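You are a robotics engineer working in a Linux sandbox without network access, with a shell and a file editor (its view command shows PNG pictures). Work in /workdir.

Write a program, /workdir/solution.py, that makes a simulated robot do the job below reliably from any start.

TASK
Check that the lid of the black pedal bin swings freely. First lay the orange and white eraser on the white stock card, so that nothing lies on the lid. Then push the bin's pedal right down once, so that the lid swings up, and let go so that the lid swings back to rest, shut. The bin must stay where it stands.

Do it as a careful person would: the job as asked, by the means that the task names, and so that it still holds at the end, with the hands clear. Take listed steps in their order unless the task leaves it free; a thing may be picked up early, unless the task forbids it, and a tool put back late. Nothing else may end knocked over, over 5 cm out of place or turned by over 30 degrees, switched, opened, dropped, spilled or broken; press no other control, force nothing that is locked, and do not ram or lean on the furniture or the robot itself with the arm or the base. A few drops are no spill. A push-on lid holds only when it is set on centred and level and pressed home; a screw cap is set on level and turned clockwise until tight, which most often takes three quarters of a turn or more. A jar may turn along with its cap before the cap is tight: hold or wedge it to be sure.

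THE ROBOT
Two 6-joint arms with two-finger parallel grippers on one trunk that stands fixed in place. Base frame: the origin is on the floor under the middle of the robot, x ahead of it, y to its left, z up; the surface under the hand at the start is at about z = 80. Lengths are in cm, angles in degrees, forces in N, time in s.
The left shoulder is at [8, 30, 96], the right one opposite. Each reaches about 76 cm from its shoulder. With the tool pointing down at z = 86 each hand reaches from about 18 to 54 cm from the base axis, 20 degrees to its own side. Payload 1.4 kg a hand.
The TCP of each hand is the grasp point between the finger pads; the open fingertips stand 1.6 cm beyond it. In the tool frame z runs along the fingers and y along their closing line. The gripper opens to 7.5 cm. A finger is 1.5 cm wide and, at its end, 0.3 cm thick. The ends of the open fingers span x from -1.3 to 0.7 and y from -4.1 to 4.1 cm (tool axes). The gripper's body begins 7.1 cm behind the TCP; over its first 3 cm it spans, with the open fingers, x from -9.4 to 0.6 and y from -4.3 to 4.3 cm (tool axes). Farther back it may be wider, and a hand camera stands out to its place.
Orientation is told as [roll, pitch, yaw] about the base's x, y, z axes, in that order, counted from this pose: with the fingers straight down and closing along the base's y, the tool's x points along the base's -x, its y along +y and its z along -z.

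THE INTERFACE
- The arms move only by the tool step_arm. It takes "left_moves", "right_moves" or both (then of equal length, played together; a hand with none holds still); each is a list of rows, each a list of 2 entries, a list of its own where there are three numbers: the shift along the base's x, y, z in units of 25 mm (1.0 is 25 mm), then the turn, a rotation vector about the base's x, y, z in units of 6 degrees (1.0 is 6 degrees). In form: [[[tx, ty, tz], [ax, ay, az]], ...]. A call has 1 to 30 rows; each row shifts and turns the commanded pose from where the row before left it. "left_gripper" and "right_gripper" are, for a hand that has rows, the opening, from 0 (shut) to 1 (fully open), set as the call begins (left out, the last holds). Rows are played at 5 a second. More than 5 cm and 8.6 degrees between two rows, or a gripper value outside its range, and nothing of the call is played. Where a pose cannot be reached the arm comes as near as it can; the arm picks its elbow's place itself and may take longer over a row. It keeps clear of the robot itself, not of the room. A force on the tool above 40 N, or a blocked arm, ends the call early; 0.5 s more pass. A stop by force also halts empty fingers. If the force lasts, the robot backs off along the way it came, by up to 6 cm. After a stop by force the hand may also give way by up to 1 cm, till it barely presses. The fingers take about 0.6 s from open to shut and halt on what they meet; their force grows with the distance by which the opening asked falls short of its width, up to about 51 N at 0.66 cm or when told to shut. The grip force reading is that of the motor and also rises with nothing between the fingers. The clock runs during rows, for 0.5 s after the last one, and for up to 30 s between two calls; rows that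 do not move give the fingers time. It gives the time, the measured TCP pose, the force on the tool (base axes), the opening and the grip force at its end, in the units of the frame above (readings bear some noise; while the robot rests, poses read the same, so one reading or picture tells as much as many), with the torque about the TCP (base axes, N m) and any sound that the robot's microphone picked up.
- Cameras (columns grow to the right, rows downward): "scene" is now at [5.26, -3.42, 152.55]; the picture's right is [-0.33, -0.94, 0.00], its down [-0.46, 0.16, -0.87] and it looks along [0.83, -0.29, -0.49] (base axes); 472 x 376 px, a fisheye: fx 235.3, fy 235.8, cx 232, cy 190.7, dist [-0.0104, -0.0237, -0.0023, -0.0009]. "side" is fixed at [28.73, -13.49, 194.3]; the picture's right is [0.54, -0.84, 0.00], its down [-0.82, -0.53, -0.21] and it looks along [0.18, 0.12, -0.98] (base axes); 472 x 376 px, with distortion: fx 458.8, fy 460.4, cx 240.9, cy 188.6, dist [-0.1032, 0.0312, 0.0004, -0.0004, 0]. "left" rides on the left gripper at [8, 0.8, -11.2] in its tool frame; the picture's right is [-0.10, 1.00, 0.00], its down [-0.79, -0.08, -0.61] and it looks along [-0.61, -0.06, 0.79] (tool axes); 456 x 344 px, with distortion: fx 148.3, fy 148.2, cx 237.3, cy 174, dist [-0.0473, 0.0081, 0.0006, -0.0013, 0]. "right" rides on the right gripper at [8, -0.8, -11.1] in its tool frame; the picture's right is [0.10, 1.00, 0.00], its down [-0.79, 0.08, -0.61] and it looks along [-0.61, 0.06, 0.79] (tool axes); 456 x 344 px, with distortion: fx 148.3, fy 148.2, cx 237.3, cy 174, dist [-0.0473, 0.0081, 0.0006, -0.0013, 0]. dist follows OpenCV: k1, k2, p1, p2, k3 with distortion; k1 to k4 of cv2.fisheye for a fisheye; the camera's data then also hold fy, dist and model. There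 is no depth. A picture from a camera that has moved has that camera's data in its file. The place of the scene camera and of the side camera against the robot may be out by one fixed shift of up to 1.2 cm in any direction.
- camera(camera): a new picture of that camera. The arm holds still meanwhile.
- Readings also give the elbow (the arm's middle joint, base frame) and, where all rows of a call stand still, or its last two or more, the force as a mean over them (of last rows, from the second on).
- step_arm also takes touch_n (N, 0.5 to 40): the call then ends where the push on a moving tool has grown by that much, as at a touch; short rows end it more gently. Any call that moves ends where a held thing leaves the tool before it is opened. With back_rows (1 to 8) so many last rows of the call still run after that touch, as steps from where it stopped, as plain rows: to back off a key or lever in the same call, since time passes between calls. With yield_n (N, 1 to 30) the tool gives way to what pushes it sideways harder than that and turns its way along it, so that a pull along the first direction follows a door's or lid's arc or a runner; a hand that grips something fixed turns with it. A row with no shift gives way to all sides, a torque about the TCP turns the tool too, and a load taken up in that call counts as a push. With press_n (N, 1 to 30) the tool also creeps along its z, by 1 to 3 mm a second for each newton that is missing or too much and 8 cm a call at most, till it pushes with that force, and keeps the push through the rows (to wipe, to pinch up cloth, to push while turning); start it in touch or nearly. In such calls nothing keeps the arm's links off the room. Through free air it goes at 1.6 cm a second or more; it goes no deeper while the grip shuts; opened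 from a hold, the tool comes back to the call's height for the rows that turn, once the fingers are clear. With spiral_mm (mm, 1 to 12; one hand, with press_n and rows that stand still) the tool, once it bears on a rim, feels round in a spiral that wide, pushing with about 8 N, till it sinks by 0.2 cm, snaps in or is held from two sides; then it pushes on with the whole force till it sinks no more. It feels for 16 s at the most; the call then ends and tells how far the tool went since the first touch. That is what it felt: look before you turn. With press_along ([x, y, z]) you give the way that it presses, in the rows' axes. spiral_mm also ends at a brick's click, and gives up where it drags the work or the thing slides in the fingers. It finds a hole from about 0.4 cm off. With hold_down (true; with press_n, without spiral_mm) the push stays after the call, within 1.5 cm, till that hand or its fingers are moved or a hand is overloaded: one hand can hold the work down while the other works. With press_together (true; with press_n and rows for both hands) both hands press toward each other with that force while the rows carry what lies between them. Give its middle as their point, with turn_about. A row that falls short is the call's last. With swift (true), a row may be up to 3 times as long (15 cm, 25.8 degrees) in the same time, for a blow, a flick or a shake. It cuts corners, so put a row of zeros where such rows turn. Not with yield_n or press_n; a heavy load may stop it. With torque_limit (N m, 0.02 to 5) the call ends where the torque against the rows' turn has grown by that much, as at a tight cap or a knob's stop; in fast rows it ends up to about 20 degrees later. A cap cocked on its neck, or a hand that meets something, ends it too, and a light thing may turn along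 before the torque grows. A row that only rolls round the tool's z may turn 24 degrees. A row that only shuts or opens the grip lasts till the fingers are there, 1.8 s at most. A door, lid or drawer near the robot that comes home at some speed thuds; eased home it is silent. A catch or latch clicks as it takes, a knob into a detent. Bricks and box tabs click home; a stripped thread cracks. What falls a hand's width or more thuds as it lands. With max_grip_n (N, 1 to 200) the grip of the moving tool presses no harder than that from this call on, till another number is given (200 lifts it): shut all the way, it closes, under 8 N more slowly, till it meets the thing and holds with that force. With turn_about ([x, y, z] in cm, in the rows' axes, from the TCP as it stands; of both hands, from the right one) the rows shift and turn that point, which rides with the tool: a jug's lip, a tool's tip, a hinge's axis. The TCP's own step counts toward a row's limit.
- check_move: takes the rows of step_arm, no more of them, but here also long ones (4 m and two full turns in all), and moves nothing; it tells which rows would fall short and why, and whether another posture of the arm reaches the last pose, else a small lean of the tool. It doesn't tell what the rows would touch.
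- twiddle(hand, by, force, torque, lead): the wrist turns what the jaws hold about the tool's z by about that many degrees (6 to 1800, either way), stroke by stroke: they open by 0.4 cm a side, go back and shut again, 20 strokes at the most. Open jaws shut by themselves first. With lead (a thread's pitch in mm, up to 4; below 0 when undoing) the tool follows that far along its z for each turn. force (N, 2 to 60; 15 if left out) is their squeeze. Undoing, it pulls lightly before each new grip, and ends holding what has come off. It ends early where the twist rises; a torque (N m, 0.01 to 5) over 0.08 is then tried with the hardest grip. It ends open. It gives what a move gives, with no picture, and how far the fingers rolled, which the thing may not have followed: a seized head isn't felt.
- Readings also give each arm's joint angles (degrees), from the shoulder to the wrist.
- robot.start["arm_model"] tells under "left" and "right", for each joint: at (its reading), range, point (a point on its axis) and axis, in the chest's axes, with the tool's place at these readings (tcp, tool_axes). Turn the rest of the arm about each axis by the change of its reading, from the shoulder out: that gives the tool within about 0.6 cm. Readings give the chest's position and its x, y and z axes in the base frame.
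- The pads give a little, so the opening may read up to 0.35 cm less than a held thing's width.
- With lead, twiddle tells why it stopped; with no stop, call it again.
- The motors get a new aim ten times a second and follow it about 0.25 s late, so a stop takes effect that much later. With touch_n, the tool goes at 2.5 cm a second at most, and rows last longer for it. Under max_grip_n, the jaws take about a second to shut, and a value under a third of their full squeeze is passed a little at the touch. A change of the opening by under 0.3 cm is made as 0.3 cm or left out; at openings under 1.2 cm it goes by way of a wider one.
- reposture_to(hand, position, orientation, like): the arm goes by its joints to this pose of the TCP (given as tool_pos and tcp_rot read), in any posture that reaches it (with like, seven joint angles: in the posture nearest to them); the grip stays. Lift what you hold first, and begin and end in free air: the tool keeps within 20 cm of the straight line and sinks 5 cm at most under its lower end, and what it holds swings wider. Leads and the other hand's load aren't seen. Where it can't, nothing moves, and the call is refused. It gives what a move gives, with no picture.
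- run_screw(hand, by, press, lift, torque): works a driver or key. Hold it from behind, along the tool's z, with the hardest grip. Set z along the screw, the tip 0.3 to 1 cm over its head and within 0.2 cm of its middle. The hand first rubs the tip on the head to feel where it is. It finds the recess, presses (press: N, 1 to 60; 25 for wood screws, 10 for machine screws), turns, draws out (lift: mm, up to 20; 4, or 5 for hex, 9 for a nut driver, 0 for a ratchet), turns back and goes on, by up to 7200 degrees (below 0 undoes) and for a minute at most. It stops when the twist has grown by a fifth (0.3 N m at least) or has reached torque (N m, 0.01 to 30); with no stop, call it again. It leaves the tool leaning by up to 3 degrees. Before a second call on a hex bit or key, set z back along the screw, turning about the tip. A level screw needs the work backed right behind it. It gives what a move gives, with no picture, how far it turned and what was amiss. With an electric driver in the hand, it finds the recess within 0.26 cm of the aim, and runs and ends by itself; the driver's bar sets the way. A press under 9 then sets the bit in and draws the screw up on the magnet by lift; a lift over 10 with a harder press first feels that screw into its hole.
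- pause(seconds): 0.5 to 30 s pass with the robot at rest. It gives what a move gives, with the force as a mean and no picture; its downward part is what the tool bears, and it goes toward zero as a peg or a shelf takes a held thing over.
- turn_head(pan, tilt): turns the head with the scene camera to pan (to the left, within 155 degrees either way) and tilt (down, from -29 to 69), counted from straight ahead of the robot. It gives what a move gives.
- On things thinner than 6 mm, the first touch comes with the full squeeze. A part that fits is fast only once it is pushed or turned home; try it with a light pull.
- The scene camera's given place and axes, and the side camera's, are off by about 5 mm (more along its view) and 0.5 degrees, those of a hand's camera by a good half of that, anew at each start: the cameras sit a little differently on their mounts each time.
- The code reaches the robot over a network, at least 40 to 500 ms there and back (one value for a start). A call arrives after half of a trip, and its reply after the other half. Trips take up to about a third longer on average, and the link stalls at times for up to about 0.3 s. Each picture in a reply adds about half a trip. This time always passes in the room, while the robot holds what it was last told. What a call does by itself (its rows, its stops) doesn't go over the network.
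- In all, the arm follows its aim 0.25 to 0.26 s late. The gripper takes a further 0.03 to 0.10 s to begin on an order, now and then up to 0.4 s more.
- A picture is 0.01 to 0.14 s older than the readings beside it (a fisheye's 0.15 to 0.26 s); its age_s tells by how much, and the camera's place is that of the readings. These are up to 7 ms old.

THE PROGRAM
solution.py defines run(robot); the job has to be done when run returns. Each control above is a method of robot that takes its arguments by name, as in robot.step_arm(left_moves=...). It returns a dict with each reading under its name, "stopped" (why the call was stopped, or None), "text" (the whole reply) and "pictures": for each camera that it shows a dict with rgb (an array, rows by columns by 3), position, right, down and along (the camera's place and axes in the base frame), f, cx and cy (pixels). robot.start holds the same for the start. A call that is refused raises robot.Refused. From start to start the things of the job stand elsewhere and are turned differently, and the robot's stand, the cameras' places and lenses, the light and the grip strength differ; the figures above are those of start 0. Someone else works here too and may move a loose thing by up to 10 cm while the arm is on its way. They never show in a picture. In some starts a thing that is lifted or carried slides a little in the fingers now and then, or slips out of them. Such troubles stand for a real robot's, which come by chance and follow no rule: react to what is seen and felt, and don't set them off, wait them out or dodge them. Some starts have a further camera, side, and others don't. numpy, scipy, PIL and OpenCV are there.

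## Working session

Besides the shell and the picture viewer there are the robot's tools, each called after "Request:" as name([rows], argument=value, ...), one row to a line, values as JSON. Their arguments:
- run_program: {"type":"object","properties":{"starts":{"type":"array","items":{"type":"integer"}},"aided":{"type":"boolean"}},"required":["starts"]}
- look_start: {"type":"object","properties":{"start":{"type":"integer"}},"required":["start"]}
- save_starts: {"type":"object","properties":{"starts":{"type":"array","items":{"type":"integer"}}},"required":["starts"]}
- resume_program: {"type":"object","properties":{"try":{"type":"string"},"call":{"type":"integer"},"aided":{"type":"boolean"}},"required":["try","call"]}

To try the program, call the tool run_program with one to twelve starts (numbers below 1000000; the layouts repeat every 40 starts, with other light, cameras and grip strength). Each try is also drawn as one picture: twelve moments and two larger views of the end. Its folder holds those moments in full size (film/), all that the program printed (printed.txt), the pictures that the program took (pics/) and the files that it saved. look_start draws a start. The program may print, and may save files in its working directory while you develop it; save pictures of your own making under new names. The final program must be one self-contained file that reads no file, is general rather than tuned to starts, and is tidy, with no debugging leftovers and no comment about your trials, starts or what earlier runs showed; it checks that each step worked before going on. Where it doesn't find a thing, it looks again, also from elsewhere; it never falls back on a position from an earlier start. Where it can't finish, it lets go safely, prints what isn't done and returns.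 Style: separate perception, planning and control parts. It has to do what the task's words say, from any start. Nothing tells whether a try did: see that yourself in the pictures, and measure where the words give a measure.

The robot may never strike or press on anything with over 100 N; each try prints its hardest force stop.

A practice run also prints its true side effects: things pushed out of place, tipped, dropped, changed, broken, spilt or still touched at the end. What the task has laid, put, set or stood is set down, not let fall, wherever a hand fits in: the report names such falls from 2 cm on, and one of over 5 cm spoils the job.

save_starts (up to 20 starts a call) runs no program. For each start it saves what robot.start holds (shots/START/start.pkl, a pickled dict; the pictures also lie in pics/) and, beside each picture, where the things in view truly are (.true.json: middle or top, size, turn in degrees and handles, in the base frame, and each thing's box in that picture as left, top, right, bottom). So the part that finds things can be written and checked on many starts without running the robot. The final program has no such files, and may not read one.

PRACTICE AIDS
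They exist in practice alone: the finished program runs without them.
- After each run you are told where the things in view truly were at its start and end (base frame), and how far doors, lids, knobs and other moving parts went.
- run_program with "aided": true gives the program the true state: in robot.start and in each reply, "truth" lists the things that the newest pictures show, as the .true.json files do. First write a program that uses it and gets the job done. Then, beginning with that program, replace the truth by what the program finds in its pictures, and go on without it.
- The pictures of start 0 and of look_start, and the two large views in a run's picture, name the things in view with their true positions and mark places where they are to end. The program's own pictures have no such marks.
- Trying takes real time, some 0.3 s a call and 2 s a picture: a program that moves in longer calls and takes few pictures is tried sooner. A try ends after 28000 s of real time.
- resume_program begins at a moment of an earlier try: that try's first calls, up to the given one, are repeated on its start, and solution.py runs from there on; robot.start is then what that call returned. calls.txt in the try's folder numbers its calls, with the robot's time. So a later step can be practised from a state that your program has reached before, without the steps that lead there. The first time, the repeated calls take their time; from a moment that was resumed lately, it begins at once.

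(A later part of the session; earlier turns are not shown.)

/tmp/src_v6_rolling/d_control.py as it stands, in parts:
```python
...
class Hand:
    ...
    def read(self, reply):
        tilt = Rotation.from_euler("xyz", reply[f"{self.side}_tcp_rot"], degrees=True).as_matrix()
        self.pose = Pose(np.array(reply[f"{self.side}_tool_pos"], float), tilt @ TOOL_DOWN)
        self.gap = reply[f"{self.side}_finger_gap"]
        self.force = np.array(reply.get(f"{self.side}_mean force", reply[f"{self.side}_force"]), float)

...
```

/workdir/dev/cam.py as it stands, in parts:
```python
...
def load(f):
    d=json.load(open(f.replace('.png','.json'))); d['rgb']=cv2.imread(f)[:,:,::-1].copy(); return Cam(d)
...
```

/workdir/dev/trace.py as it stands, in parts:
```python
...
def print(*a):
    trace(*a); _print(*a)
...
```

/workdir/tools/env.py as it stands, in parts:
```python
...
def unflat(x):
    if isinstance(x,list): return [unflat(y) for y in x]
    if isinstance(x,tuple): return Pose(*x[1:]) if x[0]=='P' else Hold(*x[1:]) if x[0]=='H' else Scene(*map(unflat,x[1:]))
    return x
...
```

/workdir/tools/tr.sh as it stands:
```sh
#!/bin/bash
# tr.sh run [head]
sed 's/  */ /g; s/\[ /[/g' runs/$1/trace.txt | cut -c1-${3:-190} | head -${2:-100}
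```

```bash
cd /workdir && for s in 0 2 7; do echo == $s; tools/tr.sh 033_start$s 200 175 | grep -v -e orange_from -e look_at_lid -e pedal -e lid_angle -e 'grip (0.0, 25)' -e ' rise ' | sed 's/bin turn \[[^]]*\] //; s/survey bin \[[^]]*\] y-\?180/survey/; s/C\[.*//' | awk 'NR>7' | head -48; done
```

```text
== 0
 44.8 grip (0.0, 9) gap 2.18 E[57.7, -9.0, 119.4] y158.0 t4
 64.1 grip (0.0, 2) gap 2.18 E[42.1, 20.0, 84.6] y166.0 t38
 76.2 land -0.33 free 0.3 [42.05 20.19 81.19] lag[0.9 -0.3 0.5] F[1. -0. -2.] gap 2.18 E[42.0, 20.1, 80.6] y165.0 t1
 79.3 grip (0.6106666666666667,) gap 4.58 E[42.0, 20.1, 80.6] y165.0 t0
 81.7 release_on h-15 l42 tilt47 c1.7 [42.7 19.9 80.6] E[42.0, 20.1, 80.6] y165.0 t0 
 81.7 right_eraser n1 E[42.0, 20.1, 80.6] y165.0 t0
 84.3 survey card [57.1 16. 80. ] y70 er [41.8 20.1 80.6] y-13 E[42.0, 20.1, 80.6] y165.0 t0 
 84.3 choose_grasp left c0.0 h-13 l36 a-0.6 W [42. 20. 81.6] skew 0
 91.1 look_at_eraser er [42.3 19.8 79.9] y-15 E[42.0, 20.1, 80.6] y165.0 t0
 91.1 sees_print False depth 0.248 E[42.0, 20.1, 80.6] y165.0 t0
 94.2 look_at_eraser er [42.4 20. 80. ] y-16 E[42.0, 20.1, 80.6] y165.0 t0
 105.2 land 0.23 free 0.4 [40.86 20.33 81.21] lag[0.2 -0.2 0.9] F[-7. 2. 9.] gap 7.46 E[42.0, 20.1, 80.6] y165.0 t0
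 105.2 straddle_eraser left c1.2 h-16 l42 a1.4 W [40.7 20.5 81. ]
 111.5 grip (0.0, 9) gap 2.16 E[41.9, 19.8, 80.6] y164.0 t0
 135.8 land -0.83 free 0.5 [37.38 8.37 84.48] lag[0.3 0.1 0.9] F[1. 0. 4.] gap 2.09 E[37.3, 8.3, 82.7] y-157.0 t50
 139.1 grip (0.0, 2) gap 2.16 E[37.3, 8.3, 82.7] y-157.0 t49
 145.9 land 0.38 free 0.5 [43.22 10.64 82.05] lag[-0.5 -0.4 0.7] F[-6. 1. 1.] gap 2.18 E[43.0, 10.3, 80.6] y-158.0 t0
 149.3 grip (0.6106666666666667,) gap 4.58 E[42.9, 10.3, 80.6] y-158.0 t0
 151.9 release_on h23 l-12 tilt126 c4.3 [42.7 10.9 80.6] E[42.9, 10.3, 80.6] y-158.0 t0 
 151.9 right_eraser n2 E[42.9, 10.3, 80.6] y-158.0 t0
 155.1 survey card [57.1 16. 80. ] y70 er [44.8 10.9 80.6] y-161 E[42.9, 10.3, 80.6] y-158.0 t0 
 155.1 choose_grasp left c0.5 h19 l18 a-1.0 W [45.5 11.2 81.7] skew 0
 162.4 look_at_eraser er [44.9 11.1 79.9] y-158 E[42.9, 10.3, 80.6] y-158.0 t0
 162.4 sees_print True depth 0.228 E[42.9, 10.3, 80.6] y-158.0 t0
 165.2 look_at_eraser er [45.3 11.5 79.8] y-156 E[42.9, 10.3, 80.6] y-158.0 t0
 180.0 land 0.70 free 0.6 [46.41 11.78 81.58] lag[0.2 -0.1 1.2] F[1. -1. 5.] gap 7.46 E[42.9, 10.3, 80.6] y-158.0 t0
 180.0 straddle_eraser left c0.5 h24 l18 a-1.0 W [46.1 11.8 80.9]
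 187.2 grip (0.0, 9) gap 0.0 E[42.9, 10.3, 80.6] y-158.0 t0
 190.3 grip (1.0,) gap 7.48 E[42.9, 10.3, 80.6] y-158.0 t0
Trying again: the fingers shut to 0.0 cm, which isn't the eraser.
 196.4 survey card [57.1 16. 80. ] y70 er [42.9 10.2 80.6] y22 E[42.9, 10.3, 80.6] y-158.0 t0 
 196.4 choose_grasp left c0.9 h22 l18 a-1.0 W [43.6 10.5 81.7] skew -0
 203.9 look_at_eraser er [42.9 10.4 80.1] y22 E[42.9, 10.3, 80.6] y-158.0 t0
 203.9 sees_print True depth 0.179 E[42.9, 10.3, 80.6] y-158.0 t0
 206.8 look_at_eraser er [43.2 10.6 80.2] y22 E[42.9, 10.3, 80.6] y-158.0 t0
 219.8 land 0.40 free 0.8 [44.23 10.73 81.6 ] lag[0.1 -0.1 1.3] F[0. -0. 5.] gap 7.5 E[42.9, 10.3, 80.6] y-158.0 t0
 219.8 straddle_eraser left c0.5 h22 l18 a-1.0 W [43.9 10.9 81.2]
 226.6 grip (0.0, 9) gap 2.16 E[42.9, 10.3, 80.6] y-158.0 t0
 234.8 look_at_card card [57. 16.2 79.8] y69 tilt -5 a-2.0 E[55.9, 15.0, 87.4] y-155.0 t12 
 244.6 grip (0.0, 2) gap 2.16 E[57.2, 16.0, 80.8] y-155.0 t2
 256.2 land 0.49 free 0.7 [58.81 16.89 81.94] lag[0.3 -0.1 0.9] F[-5. 2. 1.] gap 2.18 E[57.4, 16.0, 80.7] y-155.0 t0
 259.5 grip (0.6106666666666667,) gap 4.58 E[57.4, 16.0, 80.7] y-155.0 t0
 262.1 release_on h25 l24 tilt5 c1.0 [57. 16.2 80.6] E[57.4, 16.0, 80.7] y-155.0 t0 
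 265.5 survey card [57.1 16. 80. ] y70 er [57.4 15.9 80.6] y27 E[57.4, 16.0, 80.7] y-155.0 t0 
 292.5 land -0.67 free 0.7 [45.5 -9.04 86.37] lag[0.1 0.1 1.2] F[-2. 1. 5.] gap 0.0 E[57.4, 16.0, 80.7] y-155.0 t0
 !! 304.9 None click []
 !! 316.2 None thud []
 325.7 survey card [57.1 16. 80. ] y70 er [57.4 15.9 80.6] y28 E[57.4, 16.0, 80.7] y-155.0 t0 
== 2
 49.5 grip (0.0, 9) gap 2.16 E[51.5, -17.8, 119.4] y20.0 t4
 70.8 grip (0.0, 2) gap 2.14 E[32.3, 15.0, 82.6] y58.0 t18
 78.9 land 0.42 free 0.4 [33.34 14.72 81.94] lag[0.6 0.9 0.5] F[1. 2. -0.] gap 2.14 E[32.7, 15.6, 81.3] y58.0 t14
 81.9 grip (0.6053333333333334,) gap 4.55 E[32.7, 15.6, 80.6] y58.0 t0
 84.3 release_on h58 l42 tilt23 c1.1 [33.3 14.4 80.6] E[32.7, 15.6, 80.6] y58.0 t0 
 84.3 right_eraser n1 E[32.7, 15.6, 80.6] y58.0 t0
 89.4 survey card [34.2 1.6 80. ] y1 er [34. 14.9 80.6] y-121 E[32.7, 15.6, 80.6] y58.0 t0 
 89.4 choose_grasp right c0.0 h59 l36 a-0.6 W [34.1 15.2 81.6] skew 0
 99.5 look_at_eraser er [33.2 14.3 79.9] y-121 E[32.7, 15.6, 80.6] y58.0 t0
 99.5 sees_print False depth 0.368 E[32.7, 15.6, 80.6] y58.0 t0
 102.6 look_at_eraser er [32.9 13.9 80.1] y-121 E[32.7, 15.6, 80.6] y58.0 t0
 116.9 land -0.20 free 0.2 [32.21 12.63 80.92] lag[0.2 0.3 0.7] F[-0. -0. 4.] gap 7.5 E[32.7, 15.6, 80.6] y58.0 t0
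 116.9 straddle_eraser right c1.2 h59 l42 a1.4 W [32. 12.4 81.1]
 123.8 grip (0.0, 9) gap 2.14 E[32.8, 15.5, 80.6] y58.0 t0
 143.9 land 0.38 free 0.3 [27.52 1.65 85.69] lag[0. 0.4 0.6] F[1. 1. 3.] gap 2.12 E[27.4, 2.9, 83.0] y3.0 t57
 147.1 grip (0.0, 2) gap 2.16 E[27.4, 2.9, 83.0] y3.0 t57
 162.0 land 0.45 free 0.3 [34.26 1.6 82.12] lag[-0.4 0.4 0.5] F[-4. -4. 1.] gap 2.23 E[35.0, 2.5, 80.7] y-3.0 t0
 165.1 grip (0.6173333333333333,) gap 4.62 E[35.0, 2.3, 80.7] y-3.0 t0
 167.7 release_on h-1 l-12 tilt126 c6.3 [33.3 1.4 80.6] E[35.0, 2.3, 80.7] y-3.0 t0 
 167.7 right_eraser n2 E[35.0, 2.3, 80.7] y-3.0 t0
 173.2 survey card [34.4 1.1 80. ] y1 er [34.3 1.8 80.6] y-2 E[35.0, 2.3, 80.7] y-3.0 t0 
 173.2 choose_grasp left c0.4 h-11 l30 a-0.7 W [34.8 1.7 81.6] skew -9
 181.4 look_at_eraser er [32.9 1.3 81.3] y-5 E[35.0, 2.3, 80.7] y-3.0 t0
 181.4 sees_print True depth 0.283 E[35.0, 2.3, 80.7] y-3.0 t0
 185.2 look_at_eraser er [32.7 1.3 81.4] y-9 E[35.0, 2.3, 80.7] y-3.0 t0
 203.7 land 0.15 free 0.4 [33.71 0.51 82.55] lag[0.5 -0.4 1. ] F[-2. 1. 4.] gap 7.5 E[35.4, 2.2, 80.7] y-3.0 t0
 203.7 straddle_eraser left c0.5 h-18 l30 a-0.7 W [33.1 1.2 82.4]
 210.8 grip (0.0, 9) gap 2.16 E[35.9, 1.2, 80.7] y-17.0 t0
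 217.8 look_at_card card [33.5 -0.6 80.8] y-0 tilt -0 a-0.7 E[36.0, 1.7, 86.2] y-15.0 t16 
 227.0 grip (0.0, 2) gap 2.14 E[35.7, -0.3, 81.2] y-17.0 t11
 237.5 land 0.25 free 0.5 [34.24 -1.4 82.72] lag[0.8 -0.8 0.6] F[0. 0. 1.] gap 2.16 E[36.1, -0.7, 80.7] y-17.0 t0
 240.4 grip (0.6080000000000001,) gap 4.58 E[36.1, -0.7, 80.7] y-17.0 t0
 242.8 release_on h-18 l30 tilt0 c0.1 [33.5 -0.6 80.6] E[36.1, -0.7, 80.7] y-17.0 t0 
 246.7 survey card [34.8 -0. 80. ] y1 er [35.5 -0.7 80.6] y-16 E[36.1, -0.7, 80.7] y-17.0 t0 
 272.6 land -0.24 free 0.5 [34.51 -16.62 86.88] lag[0. -0.1 1. ] F[0. -2. 3.] gap 0.0 E[36.1, -0.7, 80.7] y-17.0 t0
 !! 291.1 None click []
 !! 301.2 None thud []
 311.2 survey card [34.8 -0. 80. ] y1 er [35.5 -0.7 80.6] y-16 E[36.1, -0.7, 80.7] y-17.0 t0 
Done: the eraser lies on the card, and the lid swung up and fell shut again.
time 311.2 calls 133
== 7
 44.3 sweep [54.37 -13.04 121.63] lag[-0.3 0. 0.6] F[-6. 4. -4.] gap 7.5 E[57.3, -14.6, 119.4] y131.0 t4
 51.5 survey card [44.7 5.5 80. ] y154 er [57.6 -13.5 119.4] y-50 E[57.3, -14.6, 119.4] y131.0 t4 
 51.5 choose_grasp left c3.6 h-50 l89 a2.1 W [55. -14.2 121.2] skew 0
 64.0 look_at_eraser er [57.7 -14.8 121.4] y-50 E[57.3, -14.6, 119.4] y131.0 t4
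 66.4 look_at_eraser er [57.3 -14.9 120.9] y-50 E[57.3, -14.6, 119.4] y131.0 t4
 76.8 land 0.06 free 0.7 [55.03 -13.64 121.01] lag[-0. 0.3 1.2] F[-4. 4. -4.] gap 7.5 E[57.3, -14.6, 119.4] y131.0 t4
 76.8 straddle_eraser left c3.4 h-50 l89 a2.1 W [54.8 -13.5 120.9]
 82.7 grip (0.0, 9) gap 2.16 E[57.0, -15.3, 119.4] y131.0 t4
 101.0 grip (0.0, 2) gap 2.18 E[39.0, 16.5, 83.4] y157.0 t56
 !! 108.7 stopped in row 2 (left hand): the force on the tool passed its limit at 40 N (the readings are from after the stop); the commanded pose is now the measured one None 
Trying again: the left arm stopped: stopped in row 2 (left hand): the force on the tool passed its limit at 40 N (the readings are from after the stop); the commanded pose is 
 117.8 grip (0.0, 2) gap 2.18 E[39.7, 16.3, 84.7] y158.0 t6
 !! 125.6 stopped in row 2 (left hand): the force on the tool passed its limit at 40 N (the readings are from after the stop); the commanded pose is now the measured one None 
Trying again: the left arm stopped: stopped in row 2 (left hand): the force on the tool passed its limit at 40 N (the readings are from after the stop); the commanded pose is 
 134.7 grip (0.0, 2) gap 2.18 E[39.7, 16.3, 84.7] y158.0 t5
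 !! 143.4 stopped in row 2 (left hand): the force on the tool passed its limit at 40 N (the readings are from after the stop); the commanded pose is now the measured one None 
Trying again: the left arm stopped: stopped in row 2 (left hand): the force on the tool passed its limit at 40 N (the readings are from after the stop); the commanded pose is 
 152.5 grip (0.0, 2) gap 2.18 E[39.8, 16.2, 84.8] y158.0 t5
 !! 160.2 stopped in row 2 (left hand): the force on the tool passed its limit at 40 N (the readings are from after the stop); the commanded pose is now the measured one None 
 169.4 grip (0.0, 2) gap 2.18 E[39.9, 16.2, 84.9] y158.0 t4
 !! 176.2 stopped in row 2 (left hand): the force on the tool passed its limit at 40 N (the readings are from after the stop); the commanded pose is now the measured one None 
The hands aren't clear: the left arm stopped: stopped in row 2 (left hand): the force on the tool passed its limit at 40 N (the readings are from after the stop); the commande
time 178.4 calls 93
```

View /workdir/runs/033_start7/film.png

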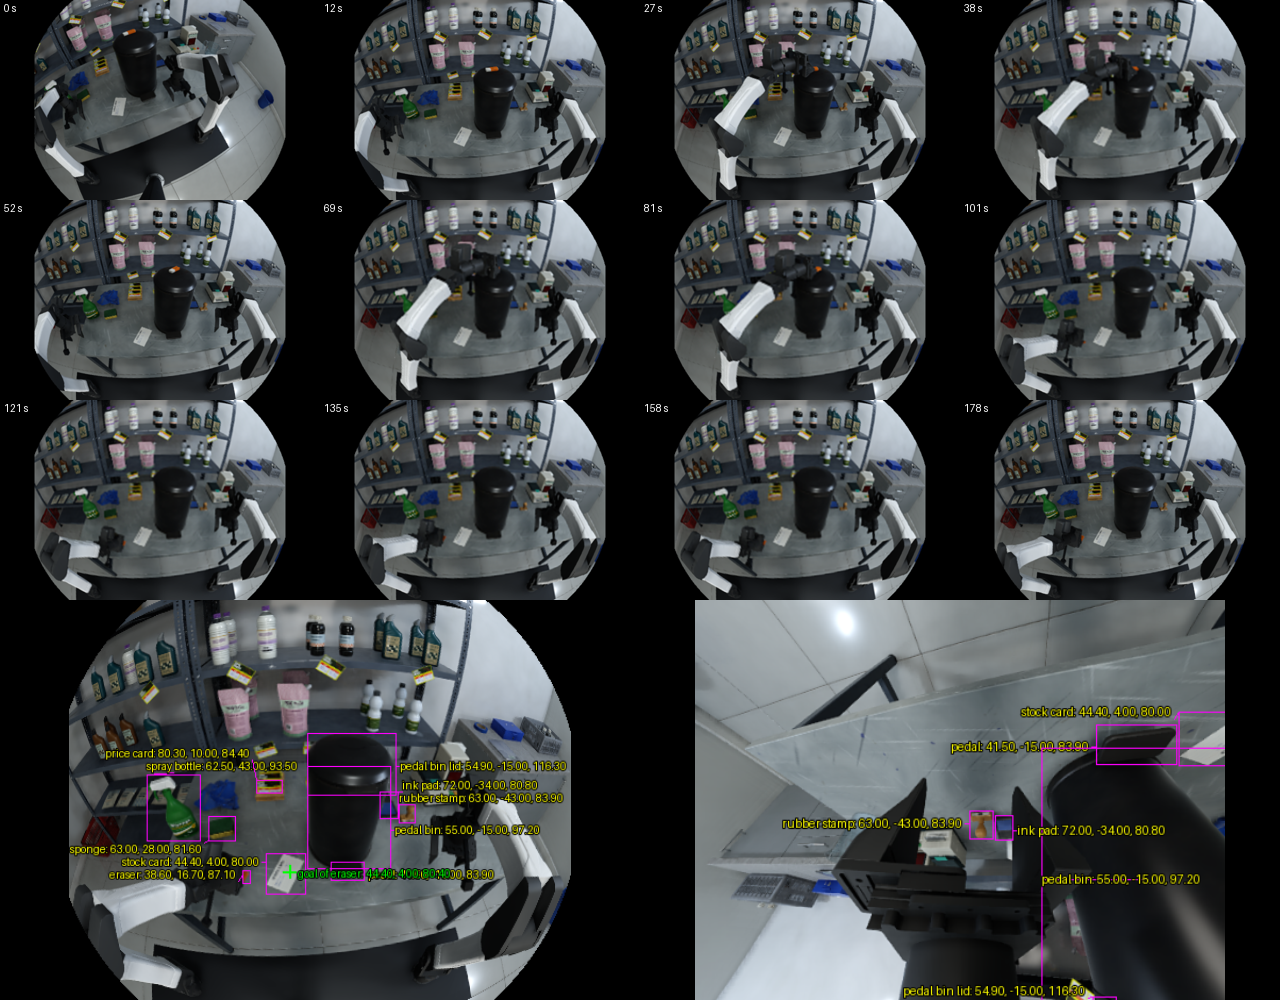

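```bash
cd /workdir && cat tools/m1.py; python3 - <<'EOF'
exec(open('tools/env.py').read())
for run,a,b in (('033_start7',88,112),('033_start0',120,147)):
  print(run)
  for m in pickle.load(open(f'runs/{run}/moves.pkl','rb')):
    if a<m['t']<b:
        A,P=unflat(m['aim']),unflat(m['pose']); print(round(m['t'],1),m['fn'][-3:],A.p,P.p,round(np.degrees(np.arccos(-P.R[2,2]))),m['force'].round(),m['gap'],m['er']['centre'],m['er']['tilt'])
EOF
```

```text
exec(open('tools/env.py').read())
out=[]
for f in sorted(glob.glob(f'runs/{sys.argv[1]}/log.pkl')):
    l=pickle.load(open(f,'rb'))[-1]; T=true_scene(l['truth']); n=open(f.replace('log.pkl','trace.txt')).read().count('release_on')
    out.append(f"{f.split('/')[1][9:]}:{margin_on_card(T.eraser,T.card):.1f}/{n}")
print(*out)
033_start7
88.3 ['pick_up', 'rise', 'move'] [ 50.25  -8.41 128.23] [ 50.54  -8.73 127.72] 89 [ 9. -7.  7.] 2.13 [52.5, -10.7, 125.9] 5
94.6 ['carry', 'travel', 'move'] [37.75 16.72 92.32] [37.63 16.77 92.57] 42 [0. 0. 3.] 2.13 [38.8, 16.6, 90.0] 53
95.8 ['carry', 'travel', 'move'] [37.75 16.72 88.52] [37.62 16.82 88.7 ] 42 [-1. -1.  3.] 2.13 [38.8, 16.6, 86.1] 53
97.2 ['right_eraser', 'release_on', 'move'] [37.88 16.62 86.74] [37.79 16.7  86.93] 42 [-1. -1.  2.] 2.13 [39.0, 16.5, 84.3] 54
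98.2 ['release_on', 'nudge', 'move'] [37.88 16.62 85.94] [37.84 16.67 86.12] 42 [-0. -0.  3.] 2.13 [39.0, 16.5, 83.4] 56
103.9 ['right_eraser', 'release_on', 'move'] [36.36 17.25 82.14] [36.81 17.03 82.8 ] 43 [-0. -0.  3.] 2.18 [38.7, 16.6, 81.1] 10
104.9 ['land', 'nudge', 'move'] [36.36 17.25 81.74] [36.82 17.04 82.35] 43 [-1.  0.  3.] 2.18 [38.8, 16.6, 80.8] 5
105.8 ['land', 'nudge', 'move'] [36.36 17.25 81.34] [36.84 17.04 82.24] 43 [-4.  1.  9.] 2.18 [38.8, 16.6, 80.8] 4
106.8 ['land', 'nudge', 'move'] [36.36 17.25 80.94] [36.86 17.03 82.2 ] 44 [-7.  2. 13.] 2.18 [38.8, 16.6, 80.8] 3
107.8 ['land', 'nudge', 'move'] [36.36 17.25 80.54] [36.98 17.   82.18] 44 [-10.   4.  16.] 2.18 [38.9, 16.5, 80.8] 3
108.7 ['land', 'nudge', 'move'] [37.11 16.95 82.32] [37.11 16.95 82.32] 45 [ 1. -0.  1.] 2.18 [39.1, 16.5, 80.8] 3
110.9 ['release_on', 'rise', 'move'] [37.11 16.95 89.32] [36.82 17.06 88.6 ] 44 [ 1.  0. -2.] 2.18 [38.7, 16.6, 87.0] 4
033_start0
121.3 ['carry', 'travel', 'move'] [37.18  8.61 88.51] [37.24  8.94 88.66] 12 [-5.  3. -1.] 2.09 [37.2, 8.8, 86.9] 50
122.9 ['right_eraser', 'release_on', 'move'] [37.11  8.29 86.76] [37.3   8.56 87.28] 12 [1. 1. 2.] 2.09 [37.3, 8.4, 85.5] 50
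124.1 ['land', 'nudge', 'move'] [37.11  8.29 86.36] [37.33  8.51 86.83] 12 [ 0. -0.  1.] 2.09 [37.3, 8.4, 85.0] 50
125.2 ['land', 'nudge', 'move'] [37.11  8.29 85.96] [37.41  8.49 86.46] 12 [0. 0. 2.] 2.09 [37.4, 8.4, 84.7] 50
126.4 ['land', 'nudge', 'move'] [37.11  8.29 85.56] [37.38  8.48 86.03] 12 [-0.  1.  1.] 2.09 [37.4, 8.4, 84.3] 50
127.6 ['land', 'nudge', 'move'] [37.11  8.29 85.16] [37.41  8.45 85.67] 12 [ 2. -0.  1.] 2.09 [37.4, 8.3, 83.9] 50
128.8 ['land', 'nudge', 'move'] [37.11  8.29 84.76] [37.41  8.46 85.29] 12 [ 1. -0.  1.] 2.09 [37.4, 8.3, 83.5] 50
129.9 ['land', 'nudge', 'move'] [37.11  8.29 84.36] [37.45  8.44 84.91] 12 [ 1. -0.  2.] 2.09 [37.4, 8.3, 83.1] 50
131.1 ['land', 'nudge', 'move'] [37.11  8.29 83.96] [37.33  8.44 84.51] 12 [0. 0. 1.] 2.09 [37.4, 8.4, 82.7] 50
132.3 ['land', 'nudge', 'move'] [37.11  8.29 83.56] [37.37  8.44 84.48] 12 [-0.  1.  4.] 2.09 [37.3, 8.3, 82.7] 50
133.5 ['land', 'nudge', 'move'] [37.11  8.29 83.16] [37.38  8.39 84.46] 12 [ 4. -2.  5.] 2.09 [37.3, 8.3, 82.7] 50
134.7 ['land', 'nudge', 'move'] [37.11  8.29 82.76] [37.42  8.36 84.44] 12 [4. 0. 8.] 2.09 [37.3, 8.3, 82.7] 50
135.8 ['land', 'nudge', 'move'] [37.11  8.29 83.62] [37.38  8.37 84.48] 12 [1. 0. 4.] 2.09 [37.3, 8.3, 82.7] 50
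144.6 ['right_eraser', 'release_on', 'move'] [43.71 11.02 79.98] [43.11 10.48 81.97] 14 [ 2. -1.  5.] 2.18 [42.7, 10.1, 80.6] 0
145.9 ['land', 'nudge', 'move'] [43.71 11.02 81.35] [43.22 10.64 82.05] 14 [-6.  1.  1.] 2.18 [43.0, 10.3, 80.6] 0
```

```bash
cd /workdir && python3 - <<'EOF'
exec(open('tools/env.py').read())
rows=[]
for f in sorted(glob.glob('runs/0[23]*/moves.pkl')):
    M=pickle.load(open(f,'rb')); i=0
    while i<len(M):
        if 'land' in M[i]['fn']:
            j=i
            while j<len(M) and 'land' in M[j]['fn']: j+=1
            seq=M[i-1:j]; kind=[n for n in M[i]['fn'] if n in('straddle_eraser','release_on','reach_pedal')]
            z=np.array([unflat(m['pose']).p[2] for m in seq]); a=np.array([unflat(m['aim']).p[2] for m in seq]); F=np.array([m['force'][2] for m in seq])
            rows.append((f.split('/')[1],kind[0] if kind else '?',z,a,F)); i=j
        else: i+=1
print(len(rows))
free=[];peak=[]
for n,k,z,a,F in rows:
    # force growth at steps after which the hand still went down by >0.5 cm
    g=[F[i]-F[0] for i in range(1,len(z)) if z[i]-z.min()>0.5]
    free.append((max(g,default=0),n,k)); peak.append((F.max()-F[0],F.max(),n,k))
for k in('straddle_eraser','release_on','reach_pedal'):
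    print(k,'free growth',np.percentile([x[0] for x in free if x[2]==k],[50,90,99,100]),'peak growth',np.percentile([x[0] for x in peak if x[3]==k],[10,50,90,99,100]))
print([(round(a,1),b,c) for a,b,c in sorted(free)[-6:]]); print([(round(a,1),b,c,d) for a,b,c,d in sorted(peak)[-12:]])
EOF
```

```text
281
straddle_eraser free growth [ 0.    1.    8.19 10.6 ] peak growth [ 0.    2.5   9.1  12.73 12.9 ]
release_on free growth [0.2  2.   3.89 4.1 ] peak growth [ 1.12  3.    7.16 16.44 17.1 ]
reach_pedal free growth [0.4  1.6  3.13 3.2 ] peak growth [3.3  5.4  6.9  8.23 9.  ]
[(np.float64(3.4), '021_start50', 'straddle_eraser'), (np.float64(3.5), '024_start97', 'release_on'), (np.float64(3.9), '025_start84', 'release_on'), (np.float64(4.1), '033_start0', 'release_on'), (np.float64(8.5), '033_start7', 'straddle_eraser'), (np.float64(10.6), '024_start93', 'straddle_eraser')]
[(np.float64(11.2), np.float64(12.3), '033_start0', 'straddle_eraser'), (np.float64(11.3), np.float64(5.5), '024_start93', 'straddle_eraser'), (np.float64(11.4), np.float64(13.2), '024_start94', 'straddle_eraser'), (np.float64(11.7), np.float64(13.1), '032_start454', 'straddle_eraser'), (np.float64(12.8), np.float64(16.2), '033_start7', 'release_on'), (np.float64(12.8), np.float64(15.1), '033_start0', 'straddle_eraser'), (np.float64(12.9), np.float64(6.4), '033_start7', 'straddle_eraser'), (np.float64(13.6), np.float64(16.4), '033_start7', 'release_on'), (np.float64(13.7), np.float64(16.7), '033_start7', 'release_on'), (np.float64(13.7), np.float64(14.3), '025_start90', 'release_on'), (np.float64(16.5), np.float64(17.9), '026_start90', 'release_on'), (np.float64(17.1), np.float64(19.8), '033_start7', 'release_on')]
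```

```bash
cd /workdir && python3 - <<'EOF'
exec(open('tools/env.py').read())
rows=[]
for f in sorted(glob.glob('runs/0[23]*/moves.pkl')):
    M=pickle.load(open(f,'rb')); i=0
    while i<len(M):
        if 'land' in M[i]['fn']:
            j=i
            while j<len(M) and 'land' in M[j]['fn']: j+=1
            seq=M[i-1:j]; kind=[n for n in M[i]['fn'] if n in('straddle_eraser','release_on','reach_pedal')]
            z=np.array([unflat(m['pose']).p[2] for m in seq]); a=np.array([unflat(m['aim']).p[2] for m in seq]); F=np.array([m['force'] for m in seq])
            rows.append((f.split('/')[1],kind[0] if kind else '?',z,a,F)); i=j
        else: i+=1
np.set_printoptions(precision=1)
for n,k,z,a,F in rows:
    g=F[:,2]-F[0,2]
    if g.max()>9.5 and not (n=='033_start7' and k=='release_on'): print(n,k[:4],'z',z-z.min(),'lag',z-a,'dF',g.round())
EOF
```

```text
021_start50 rele z [0.8 0.5 0.2 0.1 0.1 0.  0.  0.1] lag [-0.1 -0.   0.   0.4  0.7  1.1  1.4  0.2] dF [ 0.  1.  3.  5.  6.  9. 11. -1.]
023_start54 stra z [0.9 0.4 0.1 0.  0.  0.  0.  0.  0. ] lag [0.6 0.5 0.6 1.  1.4 1.8 2.2 2.6 1.1] dF [ 0.  1.  1.  3.  4.  7.  8. 10.  4.]
023_start66 stra z [0.9 0.4 0.1 0.1 0.1 0.  0.  0.  0.1] lag [0.7 0.6 0.7 1.1 1.5 1.9 2.2 2.6 1.3] dF [ 0.  0.  2.  4.  6.  7.  8. 10.  4.]
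024_start93 stra z [2.8 1.3 0.6 0.3 0.  0.  0.  0.  0.1 0.1 0. ] lag [ 0.4 -0.6 -0.9 -0.8 -0.7 -0.3  0.1  0.5  0.9  1.4  0.9] dF [ 0.  8. 11.  6.  4.  9. 11. 11. 11. 11.  2.]
024_start93 stra z [2.3 0.4 0.4 0.1 0.1 0.1 0.1 0.1 0.1 0. ] lag [ 0.5 -1.  -0.6 -0.6 -0.2  0.3  0.7  1.1  1.5  0.9] dF [ 0. 10.  9.  3.  2. 11. 10. 11. 11.  2.]
024_start94 stra z [0.7 0.3 0.  0.  0.  0.  0.  0.  0. ] lag [0.5 0.6 0.7 1.1 1.5 1.9 2.3 2.7 1.1] dF [ 0. -0.  1.  4.  6.  7. 10. 11.  2.]
025_start90 rele z [0.9 0.6 0.3 0.2 0.1 0.1 0.1 0.  0.1] lag [-0.7 -0.6 -0.4 -0.1  0.2  0.6  0.9  1.3  0.2] dF [ 0.  2.  1.  4.  6.  9. 12. 14.  0.]
026_start90 rele z [0.8 0.5 0.1 0.  0.  0.  0. ] lag [0.3 0.4 0.4 0.7 1.1 1.5 0.4] dF [ 0.  2.  2.  6. 11. 16.  2.]
029_start30 stra z [0.5 0.3 0.1 0.1 0.  0.1] lag [-0.5 -0.3 -0.1  0.2  0.6  0.1] dF [ 0.  8.  9. 10. 10.  2.]
032_start454 stra z [0.7 0.3 0.  0.  0.  0.  0.  0.  0. ] lag [0.6 0.6 0.7 1.1 1.5 1.9 2.3 2.7 1.1] dF [ 0.  0.  2.  3.  6.  7. 10. 12.  2.]
033_start0 stra z [1.  0.6 0.2 0.1 0.  0.  0. ] lag [0.4 0.4 0.4 0.7 1.  1.4 0.9] dF [ 0. -0.  0.  5.  7. 13.  7.]
033_start0 stra z [0.7 0.4 0.1 0.1 0.  0.  0.  0.  0.1] lag [0.6 0.7 0.7 1.1 1.5 1.9 2.3 2.7 1.2] dF [ 0.  1.  2.  3.  5.  7.  8. 11.  4.]
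033_start7 stra z [2.5 0.7 0.4 0.1 0.1 0.1 0.1 0.  0.  0.  0. ] lag [ 0.5 -0.9 -0.8 -0.7 -0.3  0.1  0.5  0.8  1.2  1.6  1. ] dF [ 0.  8. 10. 10. 10. 11. 10. 11. 11. 13.  5.]
```

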